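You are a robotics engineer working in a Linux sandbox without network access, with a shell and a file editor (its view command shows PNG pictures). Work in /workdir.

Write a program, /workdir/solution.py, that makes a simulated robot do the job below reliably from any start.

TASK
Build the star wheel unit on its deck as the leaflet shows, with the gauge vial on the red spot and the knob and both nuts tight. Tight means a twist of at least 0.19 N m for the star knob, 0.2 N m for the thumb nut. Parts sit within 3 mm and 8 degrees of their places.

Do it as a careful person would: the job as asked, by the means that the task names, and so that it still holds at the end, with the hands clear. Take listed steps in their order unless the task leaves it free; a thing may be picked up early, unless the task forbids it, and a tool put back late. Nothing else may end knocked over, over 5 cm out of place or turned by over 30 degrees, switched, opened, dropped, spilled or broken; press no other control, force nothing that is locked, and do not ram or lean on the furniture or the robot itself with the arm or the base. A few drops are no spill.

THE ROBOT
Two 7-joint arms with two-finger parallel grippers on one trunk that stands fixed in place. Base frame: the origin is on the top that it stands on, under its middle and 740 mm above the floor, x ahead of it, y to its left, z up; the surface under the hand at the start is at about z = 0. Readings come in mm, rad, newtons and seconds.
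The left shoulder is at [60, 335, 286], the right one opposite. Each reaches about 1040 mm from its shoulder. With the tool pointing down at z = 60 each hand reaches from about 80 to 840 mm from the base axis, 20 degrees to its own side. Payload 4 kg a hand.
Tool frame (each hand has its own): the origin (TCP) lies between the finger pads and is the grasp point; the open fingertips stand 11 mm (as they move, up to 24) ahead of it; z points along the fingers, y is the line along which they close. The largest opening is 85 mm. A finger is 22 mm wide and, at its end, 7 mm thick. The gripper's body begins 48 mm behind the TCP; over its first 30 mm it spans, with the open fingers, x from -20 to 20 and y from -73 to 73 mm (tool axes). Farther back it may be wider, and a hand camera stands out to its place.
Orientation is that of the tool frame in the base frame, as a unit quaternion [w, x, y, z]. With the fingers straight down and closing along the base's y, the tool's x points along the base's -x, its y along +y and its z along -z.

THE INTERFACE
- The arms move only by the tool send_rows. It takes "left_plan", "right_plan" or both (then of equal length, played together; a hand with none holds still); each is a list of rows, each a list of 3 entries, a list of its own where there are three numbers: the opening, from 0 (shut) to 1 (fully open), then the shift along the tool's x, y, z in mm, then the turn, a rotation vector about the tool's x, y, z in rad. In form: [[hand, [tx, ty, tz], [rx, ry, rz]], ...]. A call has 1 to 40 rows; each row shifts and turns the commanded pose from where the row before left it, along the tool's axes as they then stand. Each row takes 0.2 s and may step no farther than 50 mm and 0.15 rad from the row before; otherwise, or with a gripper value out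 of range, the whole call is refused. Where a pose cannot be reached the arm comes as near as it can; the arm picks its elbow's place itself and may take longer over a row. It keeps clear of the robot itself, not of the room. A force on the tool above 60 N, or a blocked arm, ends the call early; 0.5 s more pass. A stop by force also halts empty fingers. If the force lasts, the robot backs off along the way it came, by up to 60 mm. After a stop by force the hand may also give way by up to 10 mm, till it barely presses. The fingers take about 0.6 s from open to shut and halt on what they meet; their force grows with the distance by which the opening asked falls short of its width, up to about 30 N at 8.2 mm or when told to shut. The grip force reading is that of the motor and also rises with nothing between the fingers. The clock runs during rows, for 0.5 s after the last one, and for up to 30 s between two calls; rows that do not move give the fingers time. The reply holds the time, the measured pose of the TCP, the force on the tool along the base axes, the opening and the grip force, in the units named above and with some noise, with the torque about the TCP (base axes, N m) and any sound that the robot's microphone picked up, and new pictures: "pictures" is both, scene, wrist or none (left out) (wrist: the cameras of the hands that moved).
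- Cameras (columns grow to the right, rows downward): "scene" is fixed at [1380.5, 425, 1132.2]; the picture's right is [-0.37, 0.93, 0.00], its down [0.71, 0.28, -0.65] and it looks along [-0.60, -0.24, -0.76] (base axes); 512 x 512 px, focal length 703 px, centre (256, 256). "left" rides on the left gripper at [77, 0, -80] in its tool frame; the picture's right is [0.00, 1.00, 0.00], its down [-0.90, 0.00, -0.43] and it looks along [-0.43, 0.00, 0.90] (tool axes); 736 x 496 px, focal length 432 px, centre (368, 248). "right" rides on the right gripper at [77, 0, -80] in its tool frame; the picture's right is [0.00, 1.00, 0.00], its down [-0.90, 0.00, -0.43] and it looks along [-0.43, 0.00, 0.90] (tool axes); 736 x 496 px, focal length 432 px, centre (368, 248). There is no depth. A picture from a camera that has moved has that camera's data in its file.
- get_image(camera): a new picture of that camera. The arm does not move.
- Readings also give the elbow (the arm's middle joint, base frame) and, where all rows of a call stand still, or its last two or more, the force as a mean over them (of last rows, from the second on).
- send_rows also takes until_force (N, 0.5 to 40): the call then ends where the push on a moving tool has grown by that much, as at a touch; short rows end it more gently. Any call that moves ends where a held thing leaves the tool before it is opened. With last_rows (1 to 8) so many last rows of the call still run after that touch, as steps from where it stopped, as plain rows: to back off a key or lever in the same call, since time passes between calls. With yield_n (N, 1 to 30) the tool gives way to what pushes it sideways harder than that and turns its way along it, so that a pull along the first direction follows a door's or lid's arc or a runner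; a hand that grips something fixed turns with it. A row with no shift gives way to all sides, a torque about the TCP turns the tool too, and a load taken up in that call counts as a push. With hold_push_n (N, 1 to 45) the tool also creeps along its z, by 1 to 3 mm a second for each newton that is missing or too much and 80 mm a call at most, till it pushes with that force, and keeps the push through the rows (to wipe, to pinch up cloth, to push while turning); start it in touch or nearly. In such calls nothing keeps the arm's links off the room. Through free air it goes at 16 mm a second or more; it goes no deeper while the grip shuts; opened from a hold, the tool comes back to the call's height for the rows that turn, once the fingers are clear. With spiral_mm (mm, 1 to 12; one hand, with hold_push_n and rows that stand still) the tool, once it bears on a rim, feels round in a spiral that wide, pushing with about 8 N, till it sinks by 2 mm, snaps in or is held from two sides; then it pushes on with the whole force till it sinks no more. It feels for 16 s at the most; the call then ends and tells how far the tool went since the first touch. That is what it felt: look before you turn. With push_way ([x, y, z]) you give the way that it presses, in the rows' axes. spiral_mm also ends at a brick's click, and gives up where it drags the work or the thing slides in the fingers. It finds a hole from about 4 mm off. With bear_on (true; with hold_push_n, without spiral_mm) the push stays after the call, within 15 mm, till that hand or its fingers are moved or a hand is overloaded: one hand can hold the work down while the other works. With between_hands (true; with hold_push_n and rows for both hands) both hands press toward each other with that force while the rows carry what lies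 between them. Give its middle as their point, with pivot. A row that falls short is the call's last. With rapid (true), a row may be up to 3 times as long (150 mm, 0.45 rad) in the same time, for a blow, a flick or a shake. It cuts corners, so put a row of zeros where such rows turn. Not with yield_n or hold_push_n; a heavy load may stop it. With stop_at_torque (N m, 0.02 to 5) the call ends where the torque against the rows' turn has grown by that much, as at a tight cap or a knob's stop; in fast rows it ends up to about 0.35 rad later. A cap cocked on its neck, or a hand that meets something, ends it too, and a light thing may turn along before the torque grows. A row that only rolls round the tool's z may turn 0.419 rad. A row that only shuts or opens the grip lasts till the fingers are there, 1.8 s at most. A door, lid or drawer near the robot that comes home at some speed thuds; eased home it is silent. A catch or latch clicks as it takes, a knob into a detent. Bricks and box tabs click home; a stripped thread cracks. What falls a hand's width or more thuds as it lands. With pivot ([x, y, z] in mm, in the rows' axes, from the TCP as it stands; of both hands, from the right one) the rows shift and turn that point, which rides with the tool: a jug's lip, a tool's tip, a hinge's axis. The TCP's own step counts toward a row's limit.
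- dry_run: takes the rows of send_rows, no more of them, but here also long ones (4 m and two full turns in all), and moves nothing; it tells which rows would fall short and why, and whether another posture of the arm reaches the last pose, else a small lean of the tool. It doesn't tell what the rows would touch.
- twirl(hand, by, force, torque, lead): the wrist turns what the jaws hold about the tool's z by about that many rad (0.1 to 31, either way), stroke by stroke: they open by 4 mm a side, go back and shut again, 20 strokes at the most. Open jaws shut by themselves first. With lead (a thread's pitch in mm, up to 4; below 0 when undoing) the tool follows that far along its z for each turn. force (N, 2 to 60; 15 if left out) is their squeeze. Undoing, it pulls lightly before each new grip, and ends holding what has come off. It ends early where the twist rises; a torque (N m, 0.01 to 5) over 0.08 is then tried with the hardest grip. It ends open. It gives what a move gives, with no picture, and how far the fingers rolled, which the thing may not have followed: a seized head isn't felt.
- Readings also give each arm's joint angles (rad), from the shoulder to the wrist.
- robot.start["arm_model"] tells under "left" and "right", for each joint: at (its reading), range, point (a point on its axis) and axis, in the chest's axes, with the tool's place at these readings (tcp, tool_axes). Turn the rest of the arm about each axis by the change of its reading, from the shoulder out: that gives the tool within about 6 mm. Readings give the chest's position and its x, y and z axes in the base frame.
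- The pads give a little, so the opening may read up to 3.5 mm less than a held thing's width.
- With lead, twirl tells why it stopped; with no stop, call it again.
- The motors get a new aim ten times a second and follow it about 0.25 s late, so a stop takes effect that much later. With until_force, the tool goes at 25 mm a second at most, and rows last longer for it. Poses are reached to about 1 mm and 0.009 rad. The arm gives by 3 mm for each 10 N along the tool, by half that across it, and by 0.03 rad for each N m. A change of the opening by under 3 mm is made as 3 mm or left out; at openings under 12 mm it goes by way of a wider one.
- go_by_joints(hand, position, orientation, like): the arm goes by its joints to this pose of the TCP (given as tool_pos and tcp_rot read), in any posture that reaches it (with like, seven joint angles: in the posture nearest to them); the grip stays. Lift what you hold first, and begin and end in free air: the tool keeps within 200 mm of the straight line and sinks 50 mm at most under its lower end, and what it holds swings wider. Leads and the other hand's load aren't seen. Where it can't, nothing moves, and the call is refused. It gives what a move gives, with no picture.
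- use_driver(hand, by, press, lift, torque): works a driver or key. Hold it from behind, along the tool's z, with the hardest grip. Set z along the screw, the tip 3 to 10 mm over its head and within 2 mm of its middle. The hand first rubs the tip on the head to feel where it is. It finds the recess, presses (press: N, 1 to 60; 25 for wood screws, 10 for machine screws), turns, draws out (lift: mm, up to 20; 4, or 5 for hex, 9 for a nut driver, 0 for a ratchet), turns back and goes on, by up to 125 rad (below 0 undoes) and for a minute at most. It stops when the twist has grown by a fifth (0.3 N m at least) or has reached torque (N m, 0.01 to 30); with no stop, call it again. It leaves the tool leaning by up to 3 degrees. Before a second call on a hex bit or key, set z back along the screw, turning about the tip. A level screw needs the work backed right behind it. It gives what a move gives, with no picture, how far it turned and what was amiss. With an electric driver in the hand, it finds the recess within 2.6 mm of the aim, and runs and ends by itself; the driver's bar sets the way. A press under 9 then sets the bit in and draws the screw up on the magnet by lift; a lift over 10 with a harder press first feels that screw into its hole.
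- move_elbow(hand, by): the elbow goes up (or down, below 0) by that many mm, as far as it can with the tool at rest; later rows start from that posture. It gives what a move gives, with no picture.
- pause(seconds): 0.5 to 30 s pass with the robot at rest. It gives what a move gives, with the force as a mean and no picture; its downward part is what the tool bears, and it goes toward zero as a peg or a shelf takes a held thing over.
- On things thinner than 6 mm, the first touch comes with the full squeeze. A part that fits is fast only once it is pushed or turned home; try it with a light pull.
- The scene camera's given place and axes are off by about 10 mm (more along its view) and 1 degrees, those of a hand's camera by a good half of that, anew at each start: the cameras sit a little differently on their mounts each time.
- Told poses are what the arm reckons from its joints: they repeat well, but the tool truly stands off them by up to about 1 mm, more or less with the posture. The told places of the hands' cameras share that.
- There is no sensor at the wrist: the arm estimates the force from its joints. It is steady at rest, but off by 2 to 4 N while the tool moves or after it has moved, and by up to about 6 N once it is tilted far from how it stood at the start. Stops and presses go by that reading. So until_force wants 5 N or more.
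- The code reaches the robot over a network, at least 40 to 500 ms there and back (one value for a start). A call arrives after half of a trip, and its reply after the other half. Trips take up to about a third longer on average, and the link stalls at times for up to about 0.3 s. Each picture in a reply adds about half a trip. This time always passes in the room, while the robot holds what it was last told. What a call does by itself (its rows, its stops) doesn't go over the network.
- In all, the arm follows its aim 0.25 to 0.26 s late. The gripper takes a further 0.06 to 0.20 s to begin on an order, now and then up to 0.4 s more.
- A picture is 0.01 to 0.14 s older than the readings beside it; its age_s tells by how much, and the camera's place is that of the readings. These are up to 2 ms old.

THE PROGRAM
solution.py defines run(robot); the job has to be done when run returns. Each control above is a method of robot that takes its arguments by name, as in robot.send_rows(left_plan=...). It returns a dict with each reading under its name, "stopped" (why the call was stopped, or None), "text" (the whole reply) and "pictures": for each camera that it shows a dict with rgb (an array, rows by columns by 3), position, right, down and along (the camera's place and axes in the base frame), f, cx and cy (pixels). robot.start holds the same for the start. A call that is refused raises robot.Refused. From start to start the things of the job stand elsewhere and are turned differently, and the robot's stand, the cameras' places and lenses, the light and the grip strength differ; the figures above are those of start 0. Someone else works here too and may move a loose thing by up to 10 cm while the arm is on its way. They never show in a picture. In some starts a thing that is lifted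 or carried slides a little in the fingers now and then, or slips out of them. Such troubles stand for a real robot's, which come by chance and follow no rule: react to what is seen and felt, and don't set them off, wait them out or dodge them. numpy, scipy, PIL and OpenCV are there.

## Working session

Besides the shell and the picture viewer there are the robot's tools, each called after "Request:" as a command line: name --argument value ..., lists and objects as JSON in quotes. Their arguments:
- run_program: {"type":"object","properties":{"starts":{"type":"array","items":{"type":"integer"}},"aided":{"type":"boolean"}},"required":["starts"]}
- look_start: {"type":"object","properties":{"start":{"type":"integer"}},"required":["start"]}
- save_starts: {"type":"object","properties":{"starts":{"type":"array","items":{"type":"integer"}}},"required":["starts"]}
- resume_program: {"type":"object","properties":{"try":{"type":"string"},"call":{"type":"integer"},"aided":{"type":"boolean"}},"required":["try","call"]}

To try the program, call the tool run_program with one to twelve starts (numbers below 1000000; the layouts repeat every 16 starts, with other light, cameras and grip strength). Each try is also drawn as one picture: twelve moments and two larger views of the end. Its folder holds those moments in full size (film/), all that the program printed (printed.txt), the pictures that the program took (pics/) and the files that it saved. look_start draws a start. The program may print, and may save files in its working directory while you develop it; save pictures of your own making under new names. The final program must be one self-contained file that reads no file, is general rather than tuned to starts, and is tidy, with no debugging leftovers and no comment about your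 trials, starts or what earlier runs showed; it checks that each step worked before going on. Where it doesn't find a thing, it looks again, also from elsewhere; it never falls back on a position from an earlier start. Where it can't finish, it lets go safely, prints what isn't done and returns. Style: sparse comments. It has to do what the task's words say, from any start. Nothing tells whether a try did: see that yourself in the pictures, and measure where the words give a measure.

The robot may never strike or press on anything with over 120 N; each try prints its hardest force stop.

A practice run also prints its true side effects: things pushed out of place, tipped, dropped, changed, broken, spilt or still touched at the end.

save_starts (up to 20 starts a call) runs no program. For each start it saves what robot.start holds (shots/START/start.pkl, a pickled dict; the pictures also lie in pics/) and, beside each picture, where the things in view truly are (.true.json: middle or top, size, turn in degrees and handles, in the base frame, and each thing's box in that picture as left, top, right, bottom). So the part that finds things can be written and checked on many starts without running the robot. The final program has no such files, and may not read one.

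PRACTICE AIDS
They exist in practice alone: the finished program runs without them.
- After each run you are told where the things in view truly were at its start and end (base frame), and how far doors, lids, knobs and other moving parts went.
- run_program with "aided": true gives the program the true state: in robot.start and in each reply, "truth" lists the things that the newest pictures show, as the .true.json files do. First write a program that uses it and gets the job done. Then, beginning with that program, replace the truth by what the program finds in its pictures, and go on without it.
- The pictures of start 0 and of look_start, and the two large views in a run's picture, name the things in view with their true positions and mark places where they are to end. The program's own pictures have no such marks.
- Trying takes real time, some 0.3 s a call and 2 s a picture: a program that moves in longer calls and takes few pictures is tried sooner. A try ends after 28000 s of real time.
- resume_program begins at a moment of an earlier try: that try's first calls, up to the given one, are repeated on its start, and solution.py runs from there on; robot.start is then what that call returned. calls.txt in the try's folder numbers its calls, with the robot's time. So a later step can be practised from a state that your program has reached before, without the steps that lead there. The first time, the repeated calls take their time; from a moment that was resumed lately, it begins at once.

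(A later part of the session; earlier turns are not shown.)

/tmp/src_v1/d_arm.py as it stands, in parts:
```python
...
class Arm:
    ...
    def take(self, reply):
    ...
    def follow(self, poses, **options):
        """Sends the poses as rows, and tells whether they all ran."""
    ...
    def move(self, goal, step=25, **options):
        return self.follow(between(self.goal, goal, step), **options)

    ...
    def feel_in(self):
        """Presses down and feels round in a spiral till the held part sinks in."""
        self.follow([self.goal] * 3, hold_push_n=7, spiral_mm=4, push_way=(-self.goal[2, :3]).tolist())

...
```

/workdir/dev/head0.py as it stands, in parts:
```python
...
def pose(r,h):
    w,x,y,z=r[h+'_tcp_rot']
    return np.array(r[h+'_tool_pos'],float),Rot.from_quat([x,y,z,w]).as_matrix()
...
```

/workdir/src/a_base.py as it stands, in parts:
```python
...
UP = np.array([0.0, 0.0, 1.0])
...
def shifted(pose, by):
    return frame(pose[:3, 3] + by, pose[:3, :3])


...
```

```bash
cd /workdir; cat src/e_job.py
```

```text
# ---------------------------------------------------------------- the job

# Turn and tilt of the hand, the camera's distance, and how far to the left of the deck's middle it looks.
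CALIBRATION_VIEWS = ((0, 0.45, 340, 0), (-0.7, 0.6, 270, 70), (-1.4, 0, 245, -60), (0, 0, 250, 80), (0, 0, 250, -80),
                     (1.4, 0, 245, 60), (0.7, 0.6, 270, -70))
# Places to look at, in the deck's frame: a first round, and a second for what is missing or in doubt.
SURVEYS = (((130, 330), (-130, 330), (20, 40), (190, -40), (130, -280), (-90, -280)),
           ((-220, -300), (0, -400), (220, -380), (230, -150), (230, 170), (220, 400), (0, 300), (-220, 220), (-170, 0)))
# Shifts and turns by which a part feels for its way in.
FEELING = [(0, 0, 0)] + [(*polar(radius, angle), turn) for radius, turn, first in ((1.0, 0, 0), (1.8, 0.02, 0.8), (2.6, -0.02, 0))
                         for angle in first + np.array([0, 1, 0.5, 1.5]) * PI]
RUN_DOWN_TORQUE, FINAL_TORQUE, PROOF_TORQUE = 0.28, 0.5, 0.24


class Job:
    def __init__(self, robot):
        self.robot = robot
        self.arms = [Arm(robot, "left"), Arm(robot, "right")]
        self.room = Room(self.arms)
        self.planner = Planner(self.room)
        self.active = None
        self.tight = {}

    # ------------------------------------------------ getting about

    def travel(self, arm, goal):
        held = [arm.hold.part] if arm.hold else []
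        for _ in range(3):
            legs = self.room.route(arm, arm.goal, goal, arm.shape(), held)
            if legs is None:
                arm.move(shifted(arm.goal, UP * np.clip(300 - arm.goal[2, 3], 0, 50)), 10, until_force=10)
                continue
            poses = []
            for leg in legs:
                if not np.allclose(leg[-1], poses[-1] if poses else arm.goal):
                    poses += leg + leg[-1:]
            if self.sweep(arm, poses or [goal]):
                return
            arm.centre_elbow()
        raise Trouble("the %s hand found no clear way" % arm.side)

    def sweep(self, arm, poses):
        """Follows the poses in stretches short enough to keep the swinging elbow off the wall."""
        while poses:
            postures = [arm.posture(pose) for pose in [arm.pose] + poses]
            gaps = self.room.off_wall(np.array([posture[2] for posture in postures])) - LINK_RADIUS
            astray = gaps[0] + LINK_RADIUS - self.room.off_wall(arm.elbow)
            if arm.elbow_astray() > 110 or astray > 0.3 * gaps.min():
                arm.centre_elbow()
                astray = gaps[0] + LINK_RADIUS - self.room.off_wall(arm.elbow)
            wrist = np.array([posture[0][[0, 4, 6]] for posture in postures])
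            swings = ELBOW_SWING * np.abs(wrist - wrist[0]).sum(1)
            count = max(2, np.cumprod(gaps - astray - swings > 10)[1:].sum())
            if not arm.follow(poses[:count]):
                return False
            poses = poses[count:]
        return True

    def use(self, arm):
        """Parks the other hand."""
        if self.active not in (None, arm):
            self.park(self.active)
        self.active = arm

    def park(self, arm):
        self.travel(arm, arm.parking)
        arm.centre_elbow()

    def unfold(self):
        for arm in self.arms:
            arm.move(shifted(arm.goal, UP * max(0, 380 - arm.goal[2, 3])))
            arm.go_by_joints(arm.parking)

    def look_at(self, target, distance, arms=None, **choice):
        for arm in arms or sorted(self.arms, key=lambda arm: np.linalg.norm(target - arm.shoulder) - 120 * (arm is self.active)):
            pose = self.room.viewpoint(arm, target, distance, **choice)
            if pose is not None:
                self.use(arm)
                arm.grip = FULL_OPENING
                try:
                    self.travel(arm, pose)
                except Trouble:
                    continue
                return arm.look()
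        return None

    # ------------------------------------------------ finding the way round the bench

    def find_bench(self):
        views = [View(self.robot.start["pictures"]["scene"])]
        self.unfold()
        views += [arm.look() for arm in self.arms]
        views.append(View(self.robot.get_image(camera="scene")["pictures"]["scene"]))
        deck, score = max((find_deck(view) for view in views), key=lambda found: found[1])
        for arm in self.arms:
            if score < 0.55:
                arm.move(frame(arm.shoulder + (380, -180 * arm.sign, 70), aim(-0.4 * arm.sign, 0.4)), 40)
                views.append(arm.look())
                deck, score = find_deck(views[-1])
                arm.move(arm.parking, 40)
        if score < 0.55:
            raise Trouble("the deck was not found")
        self.room.deck = deck
        self.room.leaflet, score = find_leaflet(views, deck)
        if score < 0.4:
            raise Trouble("the leaflet was not found")

    def calibrate(self, arm):
        views, sightings = [], []
        for lift in (0, 50):
            for turn, tilt, distance, aside in CALIBRATION_VIEWS:
                middle = apply(self.room.deck, (25, 0, 0))
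                target = middle + rot_z(arm.bearing(middle) + turn)[:, 1] * aside
                view = self.look_at(target, distance + lift, [arm], turns=(turn, 0.7 * turn), tilts=(tilt, tilt + 0.2, tilt - 0.2))
                if view is not None:
                    views.append(view)
                    deck, score = find_deck(view, self.room.deck)
                    if score > 0.35:
                        sightings.append((view, deck))
                        if arm is self.arms[0] and len(sightings) == 1:
                            self.room.deck = deck
            if len(sightings) >= 4:
                mount, deck, agreement = calibrate(arm.mount, views, sightings)
                if agreement > 0.55:
                    arm.mount, arm.deck = mount, deck
                    self.room.deck = deck
                    return
        raise Trouble("the %s camera could not be set against the deck" % arm.side)

    # ------------------------------------------------ finding the parts

    def mask(self, view, leave_out=(), deck=True):
        """Hides what is known to be something else."""
        room = self.room
        view.unmask()
        if deck:
            view.hide(apply(room.deck, [(x, y, z) for x in DECK_BOX[:2] for y in DECK_BOX[2:] for z in (0, -DECK_TOP)]))
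        view.hide(apply(room.leaflet, [(x, y, z) for x, z in ((0, 0), (-LEAFLET_RUN, LEAFLET_TOP), (-LEAFLET_DEPTH, 0))
                                       for y in (-LEAFLET_HALF, LEAFLET_HALF)]))
        hide_cylinders(view, room.posts())
        for part in room.parts:
            if part not in leave_out and not part.lost:
                hide_cylinders(view, part.cylinders())
        return view

    def survey(self, places):
        views = [self.look_at(apply(self.room.deck, (*place, -DECK_TOP)), 450) for place in places]
        return [view for view in views if view is not None]

    def take_stock(self):
        room, views = self.room, []
        for places, leniency in zip(SURVEYS, (0, 0.12)):
            views += self.survey(places)
            leaflet, score = find_leaflet(views, room.deck)
            if score > 0.3:
                room.leaflet = leaflet
            for kind, count in STOCK.items():
                count -= sum(part.kind is kind for part in room.parts)
                if count:
                    found = find_parts([self.mask(view) for view in views], kind, apply(room.deck, (0, 0, -DECK_TOP)), 540)
                    room.parts += [part for part in found[:count] if part.score > kind.sure - leniency]
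            if len(room.parts) == sum(STOCK.values()):
                break
        missing = [kind.name for kind, count in STOCK.items() if sum(part.kind is kind for part in room.parts) < count]
        if missing:
            raise Trouble("not found: " + ", ".join(missing))
        room.ground = cv2.convexHull(np.array([part.grip_point[:2] for part in room.parts], np.float32))

    def seek(self, part):
        """Finds a part again that was moved or has slipped: close by first, then all over the bench."""
        kind, near, views = part.kind, part.grip_point, []

        def spot(centre, half, leniency):
            found = find_parts([self.mask(view) for view in views], kind, centre, half)[:1]
            on_deck = find_parts([self.mask(view, deck=False) for view in views], kind, centre + DECK_TOP * UP, half)
            found += [other for other in on_deck if self.room.over_deck(other.grip_point)][:1]
            best = max(found, key=lambda other: other.score, default=None)
            if best and best.score > kind.sure - leniency:
                part.pose, part.lost = best.pose, False
            return not part.lost

        for turn, leniency in ((0, -0.05), (1.0, 0), (-1.0, 0.05)):
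            view = self.look_at(near, 320, turns=(turn, 0.6 * turn, turn + 0.5, turn - 0.5))
            views += [view] if view else []
            if views and spot(near, 150, leniency):
                return
        for places, leniency in zip(SURVEYS, (0, 0.12)):
            views += self.survey(places)
            if spot(apply(self.room.deck, (0, 0, -DECK_TOP)), 540, leniency):
                return
        raise Trouble("the %s was not found again" % kind.name)

    # ------------------------------------------------ picking and placing

    def close_look(self, arm, part):
        """Measures the part from just above it, and gives how far it stands from where it was thought to be."""
        before = part.grip_point
        found = find_parts([self.mask(arm.look(), [part], deck=False)], part.kind, before, 40, 0.3, [part.pose])
        found = [other for other in found
                 if other.score > part.kind.sure - (0.3 if np.linalg.norm(other.grip_point - before) < 7 else 0.1)]
        if not found:
            raise part.lose(before, "is not where it was")
        part.pose = found[0].pose
        return np.linalg.norm(part.grip_point - before)

    def fetch(self, plan):
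        arm, part, kind = plan.arm, plan.part, plan.part.kind
        self.use(arm)
        arm.grip = kind.width + plan.spare
        self.travel(arm, plan.hover())
        for looks in range(5):
            moved = self.close_look(arm, part)
            if moved > 10 or not np.isfinite(self.planner.pick_strain(plan, least=-1)):
                raise Trouble("the %s has been moved" % kind.name)
            arm.settle(plan.hover())
            if looks and moved < 1.5:
                break
        grasp = plan.grasp()
        arm.move(grasp, 5, until_force=8)
        if arm.pose[2, 3] < grasp[2, 3] + 2:
            arm.settle(grasp)
            arm.set_grip(0)
            if abs(arm.opening - kind.width) < 3.5:
                arm.hold = Hold(arm.look(), part)
                arm.move(shifted(arm.goal, UP * LIFT), 12)
                return
        arm.set_grip(kind.width + plan.spare)
        arm.move(shifted(arm.goal, UP * LIFT), 10)
        raise part.lose(part.grip_point, "was missed")

    def check_hold(self, arm, seat, target):
        """Looks how the part lies in the fingers, and whether it can still go to its seat like that."""
        hold = arm.hold
        if hold.update(arm.look(), self.room.blockers(hold.part)) < 0.35 and not seat.on_bench:
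            raise Trouble("the %s can't be made out in the fingers" % hold.kind.name)
        release = target @ inverse(hold.pose)
        if hold.kind.pitch and not seat.on_bench and (apart(release, target) > 1.8 or PI - lean_of(release) > 0.05):
            raise Trouble("the %s is off the wrist's axis" % hold.kind.name)
        if not np.isfinite(self.planner.place_strain(arm, hold.part, hold.pose, seat, target, -2)):
            raise Trouble("the %s has slid in the fingers" % hold.kind.name)

    def lower(self, arm, seat, target):
        """Lowers the held part till it rests on its seat, or on the start of its thread."""
        hold, height = arm.hold, seat.rise + 4
        allowed = seat.rise + 2 if hold.kind.pitch and not seat.on_bench else 5

        def above(pose, z):
            return shifted(pose, UP * z) @ inverse(hold.pose)

        self.check_hold(arm, seat, target)
        if hold.kind is VIAL and not seat.on_bench:
            # It passes the upper wheel farther out and enters that pocket from the side.
            outside = shifted(target, 10 * arm.deck[:3, 0])
            arm.settle(above(outside, height))
            if arm.move(above(outside, 40), 4, until_force=8):
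                height = 40
                arm.move(above(target, height), 2, until_force=8)
        for x, y, turn in FEELING:
            aimed = target @ flat(x, y, 0, turn * (hold.kind in (WHITE, BLUE)))
            arm.settle(above(aimed, height))
            for _ in range(2):
                arm.move(above(aimed, -2.5), 4, until_force=8)
                reached = arm.pose @ hold.pose
                if reached[2, 3] - target[2, 3] < allowed:
                    return
                aimed = shifted(aimed, (reached - aimed)[:3, 3] * (1, 1, 0))
            if seat.on_bench:
                break
            height = min(reached[2, 3] - target[2, 3], seat.rise) + 4
            arm.move(shifted(arm.goal, UP * 4), 4)
            self.check_hold(arm, seat, target)
        arm.move(shifted(arm.goal, UP * max(0, seat.rise + 14 - height)), 4, until_force=12)
        raise Trouble("the %s did not go down to its place" % hold.kind.name)

    def place(self, arm, seat):
        part, kind = arm.hold.part, arm.hold.kind
        strain, target = self.planner.placing(arm, part, arm.hold.pose, seat, least=-1)
        if not np.isfinite(strain):
            raise Trouble("the %s is held the wrong way for its place" % kind.name)
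        if kind is VIAL and not seat.on_bench:
            target[:2, 3] = self.pocket(arm)
        self.travel(arm, shifted(target, UP * (seat.rise + 10)) @ inverse(arm.hold.pose))
        self.lower(arm, seat, target)
        arm.move(arm.pose)
        arm.hold = None
        part.pose, part.fitted = target, not seat.on_bench
        if kind.pitch and part.fitted:
            self.screw_down(arm, part)
        arm.set_grip(max(arm.grip, kind.width + 7))
        arm.move(shifted(arm.goal, UP * (seat.rise + 25)), 10)
        if part.fitted:
            self.confirm(arm, part)

    def pocket(self, arm):
        """The middle of the lower wheel's pocket over the red spot."""
        wheel = next(part for part in self.room.parts if part.kind is WHITE)
        turn = np.clip(wrap(yaw_of(wheel.pose) - yaw_of(arm.deck), WHITE.period), -0.025, 0.025)
        return apply(arm.deck @ flat(yaw=turn), (SPOT[0] - 0.3, 0, 0))[:2]

    def confirm(self, arm, part):
        """Makes sure by a picture that the part stayed on its seat."""
        view = arm.look()
        for turn in (0.8, -0.8, None):
            if view is not None:
                pose, share = fit_part([view], part.kind, part.pose, ON_SEAT, blockers=self.room.blockers(part))
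                if share > 0.45 and abs(pose[2, 3] - part.pose[2, 3]) < 7:
                    part.pose = part.pose @ flat(yaw=yaw_of(inverse(part.pose) @ pose))
                    return
            if turn is not None:
                view = self.look_at(part.grip_point + UP * part.kind.height, 200, turns=(turn, 0.5 * turn), tilts=(0.65, 0.45))
        raise part.lose(part.grip_point, "is not on its seat")

    def put_aside(self, arm):
        """Sets down what the hand holds on a free part of the bench."""
        hold = arm.hold
        for seat in self.planner.free_seats(hold.kind)[:25]:
            if np.isfinite(self.planner.placing(arm, hold.part, hold.pose, seat)[0]):
                return self.place(arm, seat)
        raise Trouble("there is no room to put the %s down" % hold.kind.name)

    # ------------------------------------------------ threads

    def height_over_seat(self, arm, part):
        """Measures how far a nut or the knob between the open fingers has still to go down."""
        view, kind = arm.look(), part.kind
        turns = np.linspace(0, kind.period, 12 if kind.period else 1, endpoint=False)
        poses = np.array([part.pose @ flat(0, 0, z, turn) for z in np.arange(-2, 15, 0.5) for turn in turns])
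        start = poses[edge_agreement(view, poses, level_edges(kind.layers[0][0], kind.height), 2).argmax()]
        pose, share = fit_part([view], kind, start, ON_SEAT, blockers=self.room.blockers(part))
        if share < 0.45:
            arm.move(shifted(arm.goal, UP * LIFT), 10)
            raise part.lose(part.grip_point, "is not on its thread")
        part.pose = part.pose @ flat(yaw=yaw_of(inverse(part.pose) @ pose))
        return pose[2, 3] - part.pose[2, 3]

    def twirl(self, arm, part, by, force, torque):
        """Turns a nut or the knob; tells whether the twist stopped it, and how high it then stands."""
        stopped = arm.twirl(by, force, torque, np.copysign(part.kind.pitch, by))
        arm.set_grip(part.kind.width + 12)
        arm.unroll()
        height = self.height_over_seat(arm, part)
        heading = heading_and_tilt(arm.pose)[0]
        arm.settle(grasp_pose(part.kind, part.grip_point + UP * (max(height, 0) + 0.5), heading, 0))
        return stopped, height

    def screw_down(self, arm, part):
        """Runs a nut or the knob down its thread and tightens it."""
        _, height = self.twirl(arm, part, 7, 20, RUN_DOWN_TORQUE)
        for _ in range(8):
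            before = height
            stopped, height = self.twirl(arm, part, 31, 20, RUN_DOWN_TORQUE)
            if stopped or before - height < 1.5:
                if height < 2.5:
                    return self.tighten(arm, part)
                # It has not caught the thread well: back a little, press it on, and try again.
                self.twirl(arm, part, -3, 20, FINAL_TORQUE)
                arm.set_grip(0)
                arm.move(shifted(arm.goal, -3 * UP), 1, until_force=8)
        raise Trouble("the %s did not run down its thread" % part.kind.name)

    def tighten(self, arm, part):
        for _ in range(4):
            self.twirl(arm, part, 6, 60, FINAL_TORQUE)
            stopped, height = self.twirl(arm, part, 1.5, 20, PROOF_TORQUE)
            if stopped and height < 2.5:
                self.tight[part] = arm, arm.goal
                return
        raise Trouble("the %s did not get tight" % part.kind.name)

    def retighten(self, part):
        arm, grasp = self.tight[part]
        self.use(arm)
        arm.grip = part.kind.width + 12
        self.travel(arm, shifted(grasp, UP * 35))
        arm.settle(shifted(grasp, UP * 35))
        if not arm.move(grasp, 5, until_force=8):
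            raise Trouble("the fingers did not get round the %s" % part.kind.name)
        self.tighten(arm, part)
        arm.move(shifted(arm.goal, UP * 35), 10)

    # ------------------------------------------------ the whole

    def recover(self):
        if self.active and self.active.hold:
            self.put_aside(self.active)
        for part in self.room.parts:
            if part.lost:
                self.seek(part)

    def fill(self, seats):
        """Puts a part on the first of these seats, trying anew after a trouble."""
        trouble = None
        for _ in range(10):
            try:
                self.recover()
                plan = self.planner.choose(seats)
                self.fetch(plan)
                self.place(plan.arm, plan.seat)
                if plan.part.fitted:
                    return plan.part
            except Trouble as error:
                trouble = error
                if self.room.part_on(seats[0]):
                    break
                print("Trying again:", error)
        raise trouble

    def build(self):
        self.find_bench()
        for arm in self.arms:
            self.calibrate(arm)
        self.take_stock()
        for seats in seats_in_order():
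            parts = [self.fill(seats[i:]) for i in range(len(seats))]
            # The second nut may have eased the first.
            if parts[0].kind is NUT:
                self.retighten(parts[0])
        self.use(None)


def run(robot):
    job = Job(robot)
    job.build()
```

```bash
cd /workdir; cat dev/x_log.py; cat dev/lib.py; cat dev/ed.py; cat dev/build.sh; cat dev/lg.sh; cat dev/x_spiral.py; cat dev/t_tumble.py; cat dev/t_plan.py; ls runs | tail -30
```

```text
# ======== development overlay: logging only
import pickle, time, traceback
np.set_printoptions(precision=2,suppress=True,linewidth=200)
def run(robot):
    log=open('log.txt','w'); shots=[]; trace=[]; stack=[]; last=[None]; calls=[0]; now=[0.0]
    def L(*a): print('%6.1f #%d'%(now[0],calls[0]),'  '*len(stack),*a,file=log,flush=True)
    class Spy:
        start=robot.start; Refused=robot.Refused
        def __getattr__(self,n):
            f=getattr(robot,n)
            def g(**k):
                r=f(**k); calls[0]+=1; now[0]=r.get('time_s',now[0])
                if r.get('stopped') and 'twist' not in r['stopped']: L('STOP',n,r['stopped'],{q:v for q,v in k.items() if 'plan' not in q})
                snd=[x for x in r['text'].split('\n') if 'sound' in x or 'hear' in x]
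                if snd: L('SOUND',snd)
                if n=='twirl': L('twirl',k['by'],k['torque'],r.get('fingers rolled'),r.get('strokes'),bool(r['stopped']))
                if r.get('truth'): last[0]=r['truth']
                trace.append((calls[0],n,k,{q:v for q,v in r.items() if q not in('text','truth','pictures')}))
                return r
            return g
    def truth(kind,at):
        c=[t for t in last[0] or [] if t['name']==kind.name]
        if not c: return ''
        t=min(c,key=lambda t:np.linalg.norm(np.array(t['centre'])-at)); return 'TRUE %s yaw %s tilt %s'%(t['centre'],t['yaw'],t['tilt'])
    def mid(kind,pose): return apply(pose,(82.5 if kind is GUIDE else 0,0,kind.height/2))
    def show(x):
        if isinstance(x,Arm): return x.side
        if isinstance(x,Part): m=mid(x.kind,x.pose); return '%s %s %.0f %s'%(x.kind.name,m,np.degrees(yaw_of(x.pose)),truth(x.kind,m))
        if isinstance(x,Plan): return '%s %s head %.2f tilt %.2f spare %d cost %.2f%s'%(x.arm.side,x.part.kind.name,wrap(x.heading),x.tilt,x.spare,x.cost,' RELAY' if x.seat.on_bench else '')
        if isinstance(x,Seat): return 'seat%s'%x.pose[:3,3]
        if isinstance(x,(float,np.floating)): return '%.2f'%x
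        if isinstance(x,np.ndarray) and x.shape==(4,4): return str(x[:3,3])
        return '' if x is None or isinstance(x,(list,tuple,View)) or np.ndim(x)>1 else str(x)
    def watch(cls,name,after=None,before=False):
        f=getattr(cls,name)
        def g(self,*a,**k):
            if before: L(name+':',*map(show,a))
            stack.append(name)
            try: r=f(self,*a,**k)
            except Trouble as e:
                stack.pop(); L(name,'!!',e); raise
            stack.pop()
            if after!=0: L(name,*map(show,a),'->',show(r),after(self,*a) if after else '')
            return r
        setattr(cls,name,g)
    def held(job,arm,*a):
        h=arm.hold
        if not h: return ''
        c=inverse(h.first)@h.pose; m=mid(h.kind,arm.pose@h.pose)
        return 'open %.1f grip %.0f f %s change %s %s at %s %s'%(arm.opening,arm.reply[arm.side+'_grasp_force'],arm.force,c[:3,3],np.degrees(Rotation.from_matrix(c[:3,:3]).as_rotvec()),m,truth(h.kind,m))
    watch(Planner,'choose'); watch(Job,'close_look'); watch(Job,'fetch',lambda j,p:held(j,p.arm)); watch(Job,'check_hold',held); watch(Job,'lower',held)
    watch(Job,'confirm'); watch(Job,'height_over_seat'); watch(Job,'seek',before=True); watch(Job,'put_aside',before=True); watch(Job,'tighten'); watch(Job,'travel',0); watch(Job,'place',0)
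    watch(Job,'take_stock',lambda j:' '.join('%s %.2f'%(p.kind.name.split()[-1],p.score) for p in j.room.parts)); watch(Hold,'update')
    for n in EXTRA_WATCH: watch(Job,n,before=True)
    def look(arm):
        v=real_look(arm); p=arm.reply['pictures'][arm.side]
        shots.append(dict(tag='/'.join(stack),call=calls[0],side=arm.side,pic=dict(p,rgb=cv2.imencode('.png',np.asarray(p['rgb']))[1]),opening=arm.opening,truth=last[0],
            pose=arm.pose,held=arm.hold and (arm.hold.kind.name,arm.hold.pose),parts=[(q.kind.name,q.pose,q.fitted,q.lost) for q in job.room.parts]))
        return v
    real_look=Arm.look; Arm.look=look
    global LOG; LOG=L
    if RESUME:
        D=pickle.load(open('/workdir/runs/%s/data.pkl'%RESUME[0],'rb')); Spy.start=robot.start=D['start']; calls[0]=RESUME[1]
    job=Job(Spy()); t0=time.time()
    if RESUME:
        r=job.robot.pause(seconds=.5); s=[s for s in D['shots'] if s['call']<=RESUME[1]][-1]; KN={k.name:k for k in STOCK}
        for a in job.arms:
            a.take(r); a.goal=a.pose; a.grip=a.opening; a.mount=D['arms'][a.side]['mount']; a.deck=job.room.deck=D['arms'][a.side]['deck']
            if a.side==s['side']: job.active=a
        job.room.leaflet=D['leaflet']; job.room.ground=D['ground']; job.room.parts=[Part(KN[n],p,fitted=f,lost=l) for n,p,f,l in s['parts']]
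    try: DEV_RUN(job)
    except Exception: L(traceback.format_exc()); print(traceback.format_exc()[-600:])
    finally:
        print('time',now[0],'calls',calls[0],'real %.0f'%(time.time()-t0))
        pickle.dump(dict(shots=shots,trace=trace,arms={a.side:dict(mount=a.mount,deck=a.deck) for a in job.arms},leaflet=job.room.leaflet,ground=job.room.ground,start=robot.start),open('data.pkl','wb'))
EXTRA_WATCH=[]; RESUME=None
def DEV_RUN(job): job.build()
import pickle,time,json,glob,sys
exec(''.join(open(f).read() for f in sorted(glob.glob('/workdir/src/[a-z]_*.py'))))
np.set_printoptions(precision=2,suppress=True,linewidth=170)
KN={k.name:k for k in STOCK}
def from_truth(t):
    k=KN[t['name']]; x,y,_=t['centre']; yaw=np.radians(t['yaw'])
    if k is GUIDE: return Part(k,flat(x,y,0,yaw-PI/2)@flat(-82.5))
    return Part(k,flat(x,y,0,yaw))
def load(d):
    D=pickle.load(open(d+'/data.pkl','rb'))
    for a in D['arms'].values():
        if 'fix' in a: a['mount']=frame((77,0,-80),a['mount'][:3,:3])@a.pop('fix')
    for s in D['shots']:
        if np.ndim(s['pic']['rgb'])<3: s['pic']['rgb']=cv2.imdecode(s['pic']['rgb'],1)
        a=D['arms'][s['side']]; s['view']=View(s['pic'],s['pose'],a['mount'],s['opening'])
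    return D
def save(im,name='/tmp/m.png'): cv2.imwrite(name,np.clip(im,0,255).astype(np.uint8)[...,::-1])
def grid(T,n):
    T=list(T); T+=[np.zeros_like(T[0])]*(-len(T)%n)
    return np.vstack([np.hstack(T[i:i+n]) for i in range(0,len(T),n)])
def hide_fixed(v,deck,leaflet):
    v.hide(apply(deck,[(x,y,z) for x in DECK_BOX[:2] for y in DECK_BOX[2:] for z in (0,-12)]))
    for (x,y),top in [((0,0),SHAFT_TOP)]+[(s,STUD_TOP) for s in STUDS]:
        v.hide(apply(deck,np.vstack([level_edges(arc(9,count=8,centre=(x,y)),z)[:,:3] for z in (0,top)])))
    v.hide(apply(leaflet,[(x,y,z) for x,z in((0,0),(-LEAFLET_RUN,LEAFLET_TOP),(-LEAFLET_DEPTH,0)) for y in(-LEAFLET_HALF,LEAFLET_HALF)]))

def job_at(D,s):
    class Rb: start=D['start']
    job=Job(Rb); room=job.room
    for a in job.arms: a.mount=D['arms'][a.side]['mount']; a.deck=room.deck=D['arms'][a.side]['deck']
    room.leaflet=D['leaflet']; room.ground=D.get('ground')
    room.parts=[Part(KN[n],p,fitted=f,lost=l) for n,p,f,l in s['parts']]
    return job
def overlay(v,items,scale=1,mask=True):
    im=np.asarray(v.image).copy()
    if mask: im[v.open==0]*=.6
    im=cv2.resize(im,None,fx=scale,fy=scale)
    for kind,pose,col in items:
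        e=visible_edges(kind,pose,v.eye)
        for p in (v.project(apply(pose,e[:,:3]))+.5)*scale-.5: cv2.circle(im,(int(round(p[0])),int(round(p[1]))),1,col,-1)
    return im
def sub(path,a,b):
    path='/workdir/'+path; s=open(path).read(); assert s.count(a)==1,(path,s.count(a),a); open(path,'w').write(s.replace(a,b))
def between(path,a,b,new):
    path='/workdir/'+path; s=open(path).read(); assert s.count(a)==1,(path,s.count(a),a); i=s.index(a); j=s.index(b,i) if b else len(s); open(path,'w').write(s[:i]+new+s[j:])
A,B,C,D,J='src/a_base.py','src/b_view.py','src/c_parts.py','src/d_arm.py','src/e_job.py'
#!/bin/bash
cd /workdir; cat src/[a-z]_*.py "$@" > solution.py
#!/bin/bash
grep -v '^ *\[' /workdir/runs/$1/log.txt | grep -v ' update ' | sed 's/; the commanded pose.*{/ {/; s/stopped in row/row/; s/  */ /g' | cut -c1-${2:-210}
def DEV_RUN(job):
    job.find_bench()
    for arm in job.arms: job.calibrate(arm)
    job.take_stock()
    order=seats_in_order(); rng=np.random.default_rng(1)
    even=job.robot.start['right_tool_pos'][0]
    for i in (9,8,4,0,5,1):
        seat=order[i][0]; kind=seat.kind
        plan=job.planner.choose(order[i]); job.fetch(plan); arm=plan.arm; hold=arm.hold
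        _,tgt=job.planner.placing(arm,plan.part,hold.pose,seat,-1)
        def above(d): return shifted(tgt,d)@inverse(hold.pose)
        def rel(): return (arm.pose@hold.pose)[:3,3]-tgt[:3,3]
        def tr():
            m=(arm.pose@hold.pose)[:3,3]; t=min([t for t in arm.reply.get('truth',[]) if t['name']==kind.name] or [dict(centre=0,tilt=0)],key=lambda t:np.linalg.norm(t['centre']-m)); return t['centre'],t['tilt']
        job.travel(arm,above((0,0,seat.rise+10))); hold.update(arm.look())
        if i in (9,4):
            for k in range(6):
                d=np.r_[rng.normal(0,1.5,2),0]
                arm.move(above((*rng.normal(0,20,2),seat.rise+30)),25); arm.move(above(d+(0,0,seat.rise+22)),25)
                if k%2:
                    arm.settle(above(d+(0,0,seat.rise+14))); e1=rel()-d; arm.move(above(d+(0,0,seat.rise+6)),4,until_force=8); LOG('A',e1[:2],(rel()-d)[:2])
                else:
                    es=[]; off=np.zeros(3)
                    for z in (14,10,8,6):
                        arm.move(above(d-off+(0,0,seat.rise+z)),4,until_force=8); e=(rel()-d)*(1,1,0); es.append(e[:2]); off+=0.7*e
                    LOG('B',*es)
        for dx,dy in ((0,0),(2.5,0),(0,-2.5),(-2.5,2.5)):
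            arm.settle(above((dx,dy,seat.rise+4)))
            arm.move(above((dx,dy,0)),4,until_force=6)
            LOG('touch',kind.name,dx,dy,rel(),arm.force,tr())
            if rel()[2]>5:
                arm.feel_in(); r=arm.reply
                LOG('spiral',rel(),arm.force,tr(),r.get('the %s tool went since the first touch'%arm.side))
            arm.move(shifted(arm.pose,UP*(seat.rise+10-rel()[2])),6); sh=hold.update(arm.look())
            LOG('up',rel(),arm.force,tr(),'%.2f'%sh,np.degrees(lean_of(arm.pose@hold.pose)))
        job.put_aside(arm)
exec(open('/workdir/dev/lib.py').read())
T=[]
for r,name in (('023_start48','steel sleeve'),('023_start49','thumb nut'),('023_start51','thumb nut'),('023_start62','thumb nut'),('023_start63','thumb nut'),('023_start63','black spacer'),('023_start51','bronze collar')):
    D=load('/workdir/runs/'+r); k=KN[name]
    S=[s for s in D['shots'] if s['tag']=='seek' and any(q[3] and q[0]==name for q in s['parts'])][:3]
    job=job_at(D,S[0]); near=[p for p in job.room.parts if p.lost][0].grip_point; near[2]=job.room.deck[2,3]-12
    t=min([t for t in S[-1]['truth'] if t['name']==name],key=lambda t:np.linalg.norm(t['centre']-near)); print(r,name,t['centre'],t['tilt'],len(S))
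    for n in range(1,len(S)+1):
        V=[s['view'] for s in S[:n]]; t0=time.time(); out=[]
        for lvl in (0,12):
            M=[job.mask(v,deck=not lvl) for v in V]
            for f in (find_parts,find_tumbled):
                P=[p for p in f(M,k,near+lvl*UP,150) if job.room.over_deck(p.grip_point)==bool(lvl)]
                out+=P[:3]
        out.sort(key=lambda p:-p.score)
        print('  ',n,'%.1fs'%(time.time()-t0),' | '.join('%.2f %s %.0f'%(p.score,apply(p.pose,(0,0,k.height/2)).round(),np.degrees(lean_of(p.pose))) for p in out[:5]))
    if n>1:
        for p in out[:2]:
            q=rated([v for v in M if in_sight(v,k,p.pose)>.7],k,p.pose,ANYHOW); print('      anyhow %.2f %s %.0f'%(q.score,apply(q.pose,(0,0,k.height/2)),np.degrees(lean_of(q.pose))))
    for v in (V*3)[:3]:
        im=overlay(v,[(k,out[0].pose,(255,0,0))],3); c=(v.project(np.array(t['centre']))*3).astype(int); im=cv2.copyMakeBorder(im,110,110,110,110,0); T.append(im[c[1]:c[1]+220,c[0]:c[0]+220])
save(grid([x for x in T if x.shape==(220,220,3)],6))
exec(open('/workdir/dev/lib.py').read())
for d in sorted(glob.glob('/workdir/runs/01[156]_*'))[int(sys.argv[1]):int(sys.argv[2])]:
    D=pickle.load(open(d+'/data.pkl','rb')); n=int(d.split('start')[1])
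    D.setdefault('start',pickle.load(open(f'/workdir/shots/{n%16}/start.pkl','rb')))
    job=job_at(D,dict(parts=[])); room=job.room
    room.parts=[from_truth(t) for t in D['truth'] if t['name'] in KN]
    room.ground=cv2.convexHull(np.array([p.grip_point[:2] for p in room.parts],np.float32))
    out=[]; t0=time.time()
    for seats in seats_in_order():
        for i in range(len(seats)):
            for _ in range(3):
                try: b=job.planner.choose(seats[i:])
                except (Trouble,IndexError) as e: out.append('NONE '+seats[0].kind.name); break
                out.append('%s%s:%s%.1f/%.1f%s'%('RELAY-'*b.seat.on_bench,b.part.kind.name.split()[-1][:3],b.arm.side[0],b.tilt,b.cost,'!'*(b.spare<16)))
                b.part.pose=b.target; b.part.fitted=not b.seat.on_bench
                if b.part.fitted: break
    print(n%16,' '.join(out),'%.0fs'%(time.time()-t0),flush=True)
015_start19
015_start20
015_start21
015_start31
016_start22
016_start23
016_start25
016_start26
016_start27
016_start28
016_start29
016_start30
017_start32
017_start33
017_start40
017_start47
018_start33
019_start32
020_start32
021_start32
022_start32
023_start48
023_start49
023_start51
023_start57
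023_start62
023_start63
024_start49
025_start63
025_start65
```

View /workdir/start0/pics/000_scene.png

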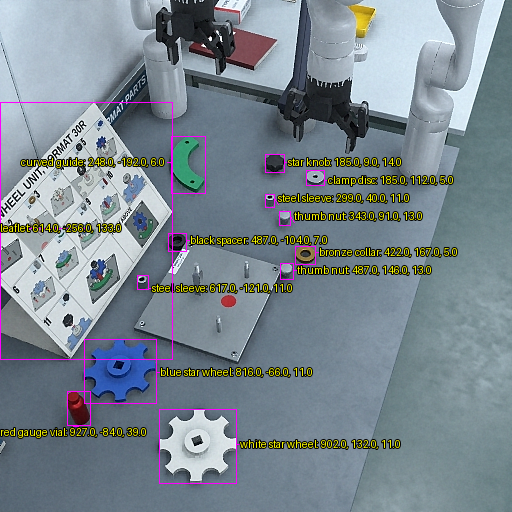

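```bash
cd /workdir; dev/lg.sh 025_start63 230 | grep -v "^ *[0-9.]* #[0-9]* *\(A\|B\) " | sed -n 1,75p
```

```text
 196.9 #71 travel !! the right hand found no clear way
 230.5 #81 take_stock -> wheel 0.94 wheel 0.81 guide 0.97 collar 0.93 knob 0.84 disc 0.94 spacer 0.74 sleeve 0.96 sleeve 0.95 nut 0.93 nut 0.92 vial 0.67
 230.5 #81 choose -> left star knob head -1.92 tilt 0.26 spare 16 cost 0.61 RELAY 
 264.5 #84 close_look left star knob [ 270.98 -385.84 13.58] 44 TRUE [271.0, -386.0, 14.0] yaw 134.0 tilt 0 -> 0.95 
 268.6 #89 close_look left star knob [ 271.28 -385.78 13.59] 44 TRUE [271.0, -386.0, 14.0] yaw 134.0 tilt 0 -> 0.31 
 281.3 #100 fetch left star knob head -1.92 tilt 0.26 spare 16 cost 0.61 RELAY -> open 46.0 grip 23 f [ 0.6 -0.4 -1.2] change [0. 0. 0.] [0. 0. 0.] at [ 271.78 -385.95 53.88] TRUE [272.0, -386.0, 54.0] yaw 134.0 tilt 1
 326.4 #144 STOP send_rows row 3 (left hand): the force on the tool changed by as much as was asked {'until_force': 6}
 326.4 #144 touch star knob 0 0 [-0.07 0.09 8.92] [ 0.1 -1.2 -0.3] ([350.0, 50.0, 114.0], 0)
 343.6 #145 spiral [0.12 0.55 8.24] [ 0.28 -0.37 5.83] ([350.0, 50.0, 114.0], 0) [-0.2, -0.3, -0.6]
 345.4 #147 up [-4.98 -2.44 17.58] [ 0.03 -1.44 -1.41] ([345.0, 47.0, 122.0], 1) 0.79 1.1223902067225004
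 350.2 #152 STOP send_rows row 3 (left hand): the force on the tool changed by as much as was asked {'until_force': 6}
 350.2 #152 touch star knob 2.5 0 [ 2.47 -0.67 9.44] [ 0.8 -0.1 0.4] ([353.0, 49.0, 114.0], 1)
 355.5 #153 STOP send_rows row 3 (left hand): it sank and bears again, or is held from two sides {'hold_push_n': 7, 'spiral_mm': 4, 'push_way': [-0.2540172842817935, 0.0010569956899399227, 0.9671991015536637]}
 355.5 #153 spiral [-0.08 0.5 8.77] [-0.61 1.02 5.67] ([350.0, 50.0, 114.0], 0) [-3.3, 0.8, -0.7]
 357.3 #155 up [ 0.71 -0.13 20.04] [-0.24 0.16 -0.59] ([350.0, 50.0, 124.0], 1) 0.78 1.3629701978846718
 362.0 #160 STOP send_rows row 3 (left hand): the force on the tool changed by as much as was asked {'until_force': 6}
 362.0 #160 touch star knob 0 -2.5 [ 0.15 -0. 9.38] [2.5 3.7 0.9] ([350.0, 50.0, 114.0], 0)
 379.1 #161 spiral [0.28 0.2 8.68] [ 0.3 -0.45 5.53] ([350.0, 50.0, 114.0], 0) [0.1, -0.2, -0.8]
 380.9 #163 up [-1.1 -6. 17.79] [ 0.77 -0.03 -1.38] ([348.0, 44.0, 121.0], 0) 0.74 1.5046517694560908
 385.6 #168 STOP send_rows row 3 (left hand): the force on the tool changed by as much as was asked {'until_force': 6}
 385.6 #168 touch star knob -2.5 2.5 [-2.26 2.36 10.74] [ 0.6 -0.5 0.7] ([347.0, 52.0, 115.0], 1)
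 402.8 #169 spiral [ 0.65 -0.13 9.93] [ 0.01 -1.34 5.98] ([350.0, 50.0, 114.0], 0) [2.9, -2.4, -0.8]
 404.8 #171 up [ 2.74 -3.37 16.61] [ 1.11 -0.81 -1.05] ([351.0, 47.0, 119.0], 0) 0.77 2.0425731215470466
 404.8 #171 put_aside: left
 410.2 #173 check_hold left seat[100. 200. -12.] [ 249.88 -149.94 0.09] -> open 44.9 grip 21 f [ 0.71 -1.06 -0.93] change [-1.73 -0.56 1.28] [-1.35 4.31 10.02] at [ 249.89 -148.42 35.82] TRUE [250.0, -148.0, 36.0] yaw 179.0 tilt 2
 415.5 #178 lower left seat[100. 200. -12.] [ 249.88 -149.94 0.09] -> open 44.9 grip 21 f [0.9 0.3 5.1] change [-1.73 -0.56 1.28] [-1.35 4.31 10.02] at [ 249.96 -149.85 13.72] TRUE [250.0, -150.0, 14.0] yaw 179.0 tilt 1
 418.7 #181 put_aside left -> 
 418.7 #181 choose -> right clamp disc head 1.15 tilt -0.26 spare 16 cost 0.91 
 432.3 #184 close_look right clamp disc [171.25 -80.45 4.47] 0 TRUE [171.0, -81.0, 5.0] yaw 174.0 tilt 0 -> 0.82 
 436.4 #189 close_look right clamp disc [171.15 -80.39 4.44] 0 TRUE [171.0, -81.0, 5.0] yaw 174.0 tilt 0 -> 0.12 
 449.0 #201 fetch right clamp disc head 1.15 tilt -0.26 spare 16 cost 0.91 -> open 42.1 grip 23 f [-1.3 -0.6 -0.8] change [0. 0. 0.] [0. 0. 0.] at [170.13 -80.72 44.63] TRUE [170.0, -81.0, 45.0] yaw 174.0 tilt 0
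 458.9 #208 touch clamp disc 0 0 [-0.24 0.23 -0.74] [-0.9 1. 0.9] ([350.0, 50.0, 85.0], 0)
 461.5 #210 up [ 0.04 0.51 29.55] [-1.41 -0.22 -0.3 ] ([350.0, 51.0, 115.0], 0) 0.97 0.2187141295019648
 466.0 #215 STOP send_rows row 3 (right hand): the force on the tool changed by as much as was asked {'until_force': 6}
 466.0 #215 touch clamp disc 2.5 0 [ 1.89 -0.11 19.45] [-1.5 -1.1 0.1] ([352.0, 50.0, 105.0], 1)
 469.9 #216 STOP send_rows row 3 (right hand): it sank and bears again, or is held from two sides {'hold_push_n': 7, 'spiral_mm': 4, 'push_way': [0.2474520782596689, -0.0038101260503360934, 0.9688926420942884]}
 469.9 #216 spiral [ 0.09 -0.71 -1.25] [-2.56 -0.74 3.25] ([350.0, 49.0, 84.0], 0) [-1.6, -0.9, -20.4]
 472.5 #218 up [ 0.18 -0.71 29.83] [-0.89 -0.27 0.63] ([350.0, 50.0, 115.0], 0) 0.99 0.32305264025327085
 477.0 #222 touch clamp disc 0 -2.5 [-0.12 -0.98 1.22] [-1.7 3.2 2.6] ([350.0, 49.0, 86.0], 0)
 479.6 #224 up [ 0.14 -1.49 30.22] [-0.43 -0.81 -0.81] ([351.0, 49.0, 115.0], 1) 0.99 0.7399365813675303
 484.3 #229 STOP send_rows row 3 (right hand): the force on the tool changed by as much as was asked {'until_force': 6}
 484.3 #229 touch clamp disc -2.5 2.5 [-2.43 2.18 19.71] [-1.1 0. 0.8] ([348.0, 52.0, 105.0], 2)
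 489.7 #230 STOP send_rows row 3 (right hand): it sank and bears again, or is held from two sides {'hold_push_n': 7, 'spiral_mm': 4, 'push_way': [0.23808819591275537, -0.011930789430559613, 0.9711702565619342]}
 489.7 #230 spiral [-0.54 -0.78 -1.38] [-1.29 -0.27 4.91] ([350.0, 50.0, 84.0], 0) [1.8, -2.8, -20.9]
 492.5 #232 up [-0.75 -0.67 30.32] [-0.62 0.51 -0.23] ([350.0, 50.0, 116.0], 0) 0.98 0.4359643200969816
 492.5 #232 put_aside: right
 499.6 #234 check_hold right seat[ 20. 400. -12.] [ 330. -349.66 -0.44] -> open 41.6 grip 22 f [-0.93 -0.7 0.23] change [-0.14 -0.3 0.43] [-0.88 0.29 0. ] at [ 330.61 -349.19 29.33] TRUE [331.0, -349.0, 30.0] yaw 111.0 tilt 0
 504.7 #239 lower right seat[ 20. 400. -12.] [ 330. -349.66 -0.44] -> open 41.6 grip 22 f [-1.8 -0.4 6.3] change [-0.14 -0.3 0.43] [-0.88 0.29 0. ] at [ 330.11 -349.69 4.03] TRUE [330.0, -350.0, 5.0] yaw 111.0 tilt 0
 508.4 #242 put_aside right -> 
 508.4 #242 choose -> left steel sleeve head -1.07 tilt 0.00 spare 16 cost 0.00 
 522.3 #245 close_look left steel sleeve [ 374.47 -250.67 10.57] -0 TRUE [374.0, -251.0, 11.0] yaw -15.0 tilt 0 -> 0.40 
 526.5 #250 close_look left steel sleeve [ 374.59 -250.88 10.58] -0 TRUE [374.0, -251.0, 11.0] yaw -15.0 tilt 0 -> 0.24 
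 538.6 #262 fetch left steel sleeve head -1.07 tilt 0.00 spare 16 cost 0.00 -> open 20.0 grip 23 f [ 0.5 -1.8 -1.2] change [0. 0. 0.] [0. 0. 0.] at [ 374.6 -250.79 50.58] TRUE [374.0, -250.0, 51.0] yaw -15.0 tilt 0
 580.1 #303 touch steel sleeve 0 0 [ 0.1 -0.03 0.62] [ 0.2 -4. 0.9] ([275.0, -22.0, 24.0], 0)
 583.6 #305 up [-0.04 0.4 56.53] [-0.17 -0.96 -1.31] ([275.0, -22.0, 80.0], 0) 1.00 0.11011440305351548
 588.9 #310 STOP send_rows row 7 (left hand): the force on the tool changed by as much as was asked {'until_force': 6}
 588.9 #310 touch steel sleeve 2.5 0 [ 0.58 -0.59 30.53] [-2.7 -0.2 0.6] ([276.0, -22.0, 54.0], 0)
 599.8 #311 STOP send_rows row 3 (left hand): it sank and bears again, or is held from two sides {'hold_push_n': 7, 'spiral_mm': 4, 'push_way': [0.006192519987722936, -0.0012816936752116249, 0.9999800047788582]}
 599.8 #311 spiral [ 0.79 -1.05 -0.87] [-2.59 -0.62 4.95] ([275.0, -23.0, 23.0], 0) [-0.4, -0.7, -0.3]
 603.2 #313 up [-0.3 -0.22 56.78] [ 0.36 -0.66 -0.23] ([275.0, -23.0, 80.0], 0) 1.00 0.55940777984415
 607.9 #318 STOP send_rows row 4 (left hand): the force on the tool changed by as much as was asked {'until_force': 6}
 607.9 #318 touch steel sleeve 0 -2.5 [ 0.01 -2.41 44.38] [ 0.2 -0.7 0.5] ([275.0, -24.0, 68.0], 0)
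 613.6 #319 STOP send_rows row 3 (left hand): it sank and bears again, or is held from two sides {'hold_push_n': 7, 'spiral_mm': 4, 'push_way': [0.0027353485268237247, 0.0007223561215679332, 0.9999959980270274]}
 613.6 #319 spiral [ 0.27 -0.05 -1.02] [0.24 0.56 2.21] ([275.0, -22.0, 23.0], 0) [0.1, 1.9, -44.7]
 617.0 #321 up [-0.3 0.18 56.32] [-0.29 -1.04 -0.41] ([275.0, -22.0, 80.0], 0) 1.00 0.6657792405213334
 621.6 #326 STOP send_rows row 3 (left hand): the force on the tool changed by as much as was asked {'until_force': 6}
 621.6 #326 touch steel sleeve -2.5 2.5 [-2.73 2.58 45.31] [-0.3 -1.5 0.8] ([272.0, -20.0, 69.0], 1)
 627.8 #327 STOP send_rows row 3 (left hand): it sank and bears again, or is held from two sides {'hold_push_n': 7, 'spiral_mm': 4, 'push_way': [0.00373187368488491, 0.002468562367737712, 0.9999899896092143]}
 627.8 #327 spiral [ 0.84 -0.33 -0.79] [ 0.2 -1.6 2.64] ([276.0, -22.0, 23.0], 0) [3.5, -2.8, -46.2]
 631.3 #329 up [ 0.65 -0.26 56.04] [ 0.05 -0.35 -0.63] ([276.0, -23.0, 80.0], 0) 0.99 0.16556840279392707
 631.3 #329 put_aside: left
 638.7 #331 check_hold left seat[ 20. -360. -12.] [330.47 409.98 0.09] -> open 20.0 grip 23 f [ 0.22 -1.37 0.19] change [-0.12 0.33 0.51] [0.13 0.08 0. ] at [329.75 410.24 36.59] TRUE [330.0, 410.0, 37.0] yaw 65.0 tilt 0
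 643.9 #336 lower left seat[ 20. -360. -12.] [330.47 409.98 0.09] -> open 20.0 grip 22 f [-0.9 -1.5 5.9] change [-0.12 0.33 0.51] [0.13 0.08 0. ] at [330.41 410.23 10.39] TRUE [330.0, 410.0, 11.0] yaw 65.0 tilt 0
 647.1 #339 put_aside left -> 
 647.1 #339 choose -> right bronze collar head 0.59 tilt -0.50 spare 16 cost 1.75 
```

```bash
cd /workdir; dev/lg.sh 025_start65 230 | grep -v "^ *[0-9.]* #[0-9]* *\(A\|B\) " | sed -n 1,40p; dev/lg.sh 025_start65 230 | grep " \(A\|B\) "
```

```text
 250.8 #126 take_stock -> wheel 0.92 wheel 0.94 guide 0.88 vial 0.82 collar 0.96 knob 0.74 disc 0.93 spacer 0.64 sleeve 0.95 nut 0.83 nut 0.76 sleeve 0.81
 250.8 #126 choose -> left star knob head -1.07 tilt 0.00 spare 16 cost 0.00 
 280.4 #130 close_look left star knob [304.88 19.04 14.31] 16 TRUE [305.0, 19.0, 14.0] yaw 54.0 tilt 0 -> 0.46 
 282.9 #133 close_look left star knob [305.02 18.76 14.31] 16 TRUE [305.0, 19.0, 14.0] yaw 54.0 tilt 0 -> 0.31 
 293.1 #142 fetch left star knob head -1.07 tilt 0.00 spare 16 cost 0.00 -> open 46.0 grip 29 f [-0.3 0.1 -0.5] change [0. 0. 0.] [0. 0. 0.] at [305.14 19.46 54.4 ] TRUE [305.0, 19.0, 54.0] yaw 54.0 tilt 1
 335.8 #186 STOP send_rows row 4 (left hand): the force on the tool changed by as much as was asked {'until_force': 6}
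 335.8 #186 touch star knob 0 0 [-0.19 0.18 9.31] [ 1.3 -0.3 0.7] ([550.0, 0.0, 114.0], 0)
 353.0 #187 spiral [-0.1 0.04 9.61] [0.18 0.23 7.19] ([550.0, 0.0, 114.0], 0) [-0.1, 0.2, 0.2]
 354.8 #189 up [-2.63 -0.02 15.3 ] [ 0.67 0.11 -0.02] ([547.0, 1.0, 119.0], 1) 0.87 1.7009954900993416
 359.4 #194 STOP send_rows row 4 (left hand): the force on the tool changed by as much as was asked {'until_force': 6}
 359.4 #194 touch star knob 2.5 0 [ 3.01 0.21 10.39] [0.7 1.5 0.7] ([553.0, 0.0, 114.0], 1)
 367.1 #195 STOP send_rows row 3 (left hand): it sank and bears again, or is held from two sides {'hold_push_n': 7, 'spiral_mm': 4, 'push_way': [-0.0, -0.0, 1.0]}
 367.1 #195 spiral [-0.15 0.28 10.19] [-0.11 0.93 6.48] ([550.0, 0.0, 114.0], 0) [-3.6, 0.1, -0.3]
 368.9 #197 up [ 0.33 0.31 19.73] [ 0.32 -0.17 0.09] ([550.0, 0.0, 124.0], 0) 0.88 0.4265263264463786
 371.1 #199 STOP send_rows row 4 (left hand): the force on the tool changed by as much as was asked {'until_force': 6}
 371.1 #199 touch star knob 0 -2.5 [-0.02 -2.73 10.42] [0.5 0.3 1.4] ([550.0, -3.0, 114.0], 1)
 388.4 #200 spiral [0.47 0.25 9.44] [1. 0.38 6.52] ([550.0, 0.0, 114.0], 0) [-0.4, 3.3, -1.0]
 390.1 #202 up [-5.02 6.37 13.82] [ 1.34 -0.09 1.46] ([544.0, 6.0, 118.0], 0) 0.71 1.0780929986405805
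 394.8 #207 STOP send_rows row 4 (left hand): the force on the tool changed by as much as was asked {'until_force': 6}
 394.8 #207 touch star knob -2.5 2.5 [-2.76 2.11 10.5 ] [0.9 0. 1.2] ([547.0, 2.0, 115.0], 1)
 412.0 #208 spiral [-0.21 0.16 9.61] [1.06 0.38 6.74] ([550.0, 0.0, 114.0], 0) [2.3, -1.2, -1.0]
 413.8 #210 up [-0.08 -0.07 9.54] [ 8.09 -4.33 -5.83] ([550.0, 0.0, 114.0], 0) 0.83 0.8502335577518854
 413.8 #210 put_aside: left
 415.6 #211 STOP send_rows row 6 (left hand): the held thing left the tool {}
 415.6 #211 travel !! the star knob slipped out of the fingers
 415.6 #211 place !! the star knob slipped out of the fingers
 415.6 #211 put_aside !! the star knob slipped out of the fingers
 415.6 #211 Traceback (most recent call last):
 File "solution.py", line 1673, in run
 try: DEV_RUN(job)
 ~~~~~~~^^^^^
 File "solution.py", line 1715, in DEV_RUN
 job.put_aside(arm)
 ~~~~~~~~~~~~~^^^^^
 File "solution.py", line 1641, in g
 try: r=f(self,*a,**k)
 ~^^^^^^^^^^^^^
 File "solution.py", line 1495, in put_aside
 return self.place(arm, seat)
 ~~~~~~~~~~^^^^^^^^^^^
 303.8 #150 B [-0.34 0.43] [0.16 0.33] [0.36 0.03] [0.16 0.13]
 309.8 #157 A [-1.08 0.29] [-0.88 -0.01]
 315.2 #163 B [-0.57 -0.18] [0.43 0.12] [-0.36 -0.38] [-0.17 0.62]
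 321.2 #170 A [-0.62 0.24] [-0.32 0.74]
 326.7 #176 B [0.22 0.03] [-0.78 1.03] [-0.08 -0.17] [ 0.12 -0.07]
 331.2 #181 A [-0.09 -0.54] [ 0.41 -1.24]
```

```bash
cd /workdir; cat > dev/x_sync.py <<'EOF'
RESUME=('025_start65',199)
def DEV_RUN(job):
    arm=job.arms[0]; arm.grip=0
    def show(tag): print(tag,arm.pose[:3,3],'goal',arm.goal[:3,3],arm.force,arm.reply['stopped'])
    show('start'); arm.feel_in(); show('spiral'); print(arm.reply['text'][:300])
    arm.take(job.robot.pause(seconds=1)); show('pause')
    arm.follow([arm.goal]*5,yield_n=2); show('yield'); arm.goal=arm.pose
    arm.follow([arm.goal]*3); show('still')
    arm.move(shifted(arm.goal,UP*6),3,until_force=8); show('up')
EOF
dev/build.sh dev/x_log.py dev/x_sync.py; sed -n 195,202p runs/025_start65/calls.txt | cut -c1-200
```

```text
195 367.1 s send_rows
196 368.1 s send_rows
197 368.9 s send_rows
198 369.9 s send_rows
199 371.1 s send_rows
200 388.4 s send_rows
201 389.3 s send_rows
202 390.1 s send_rows
```

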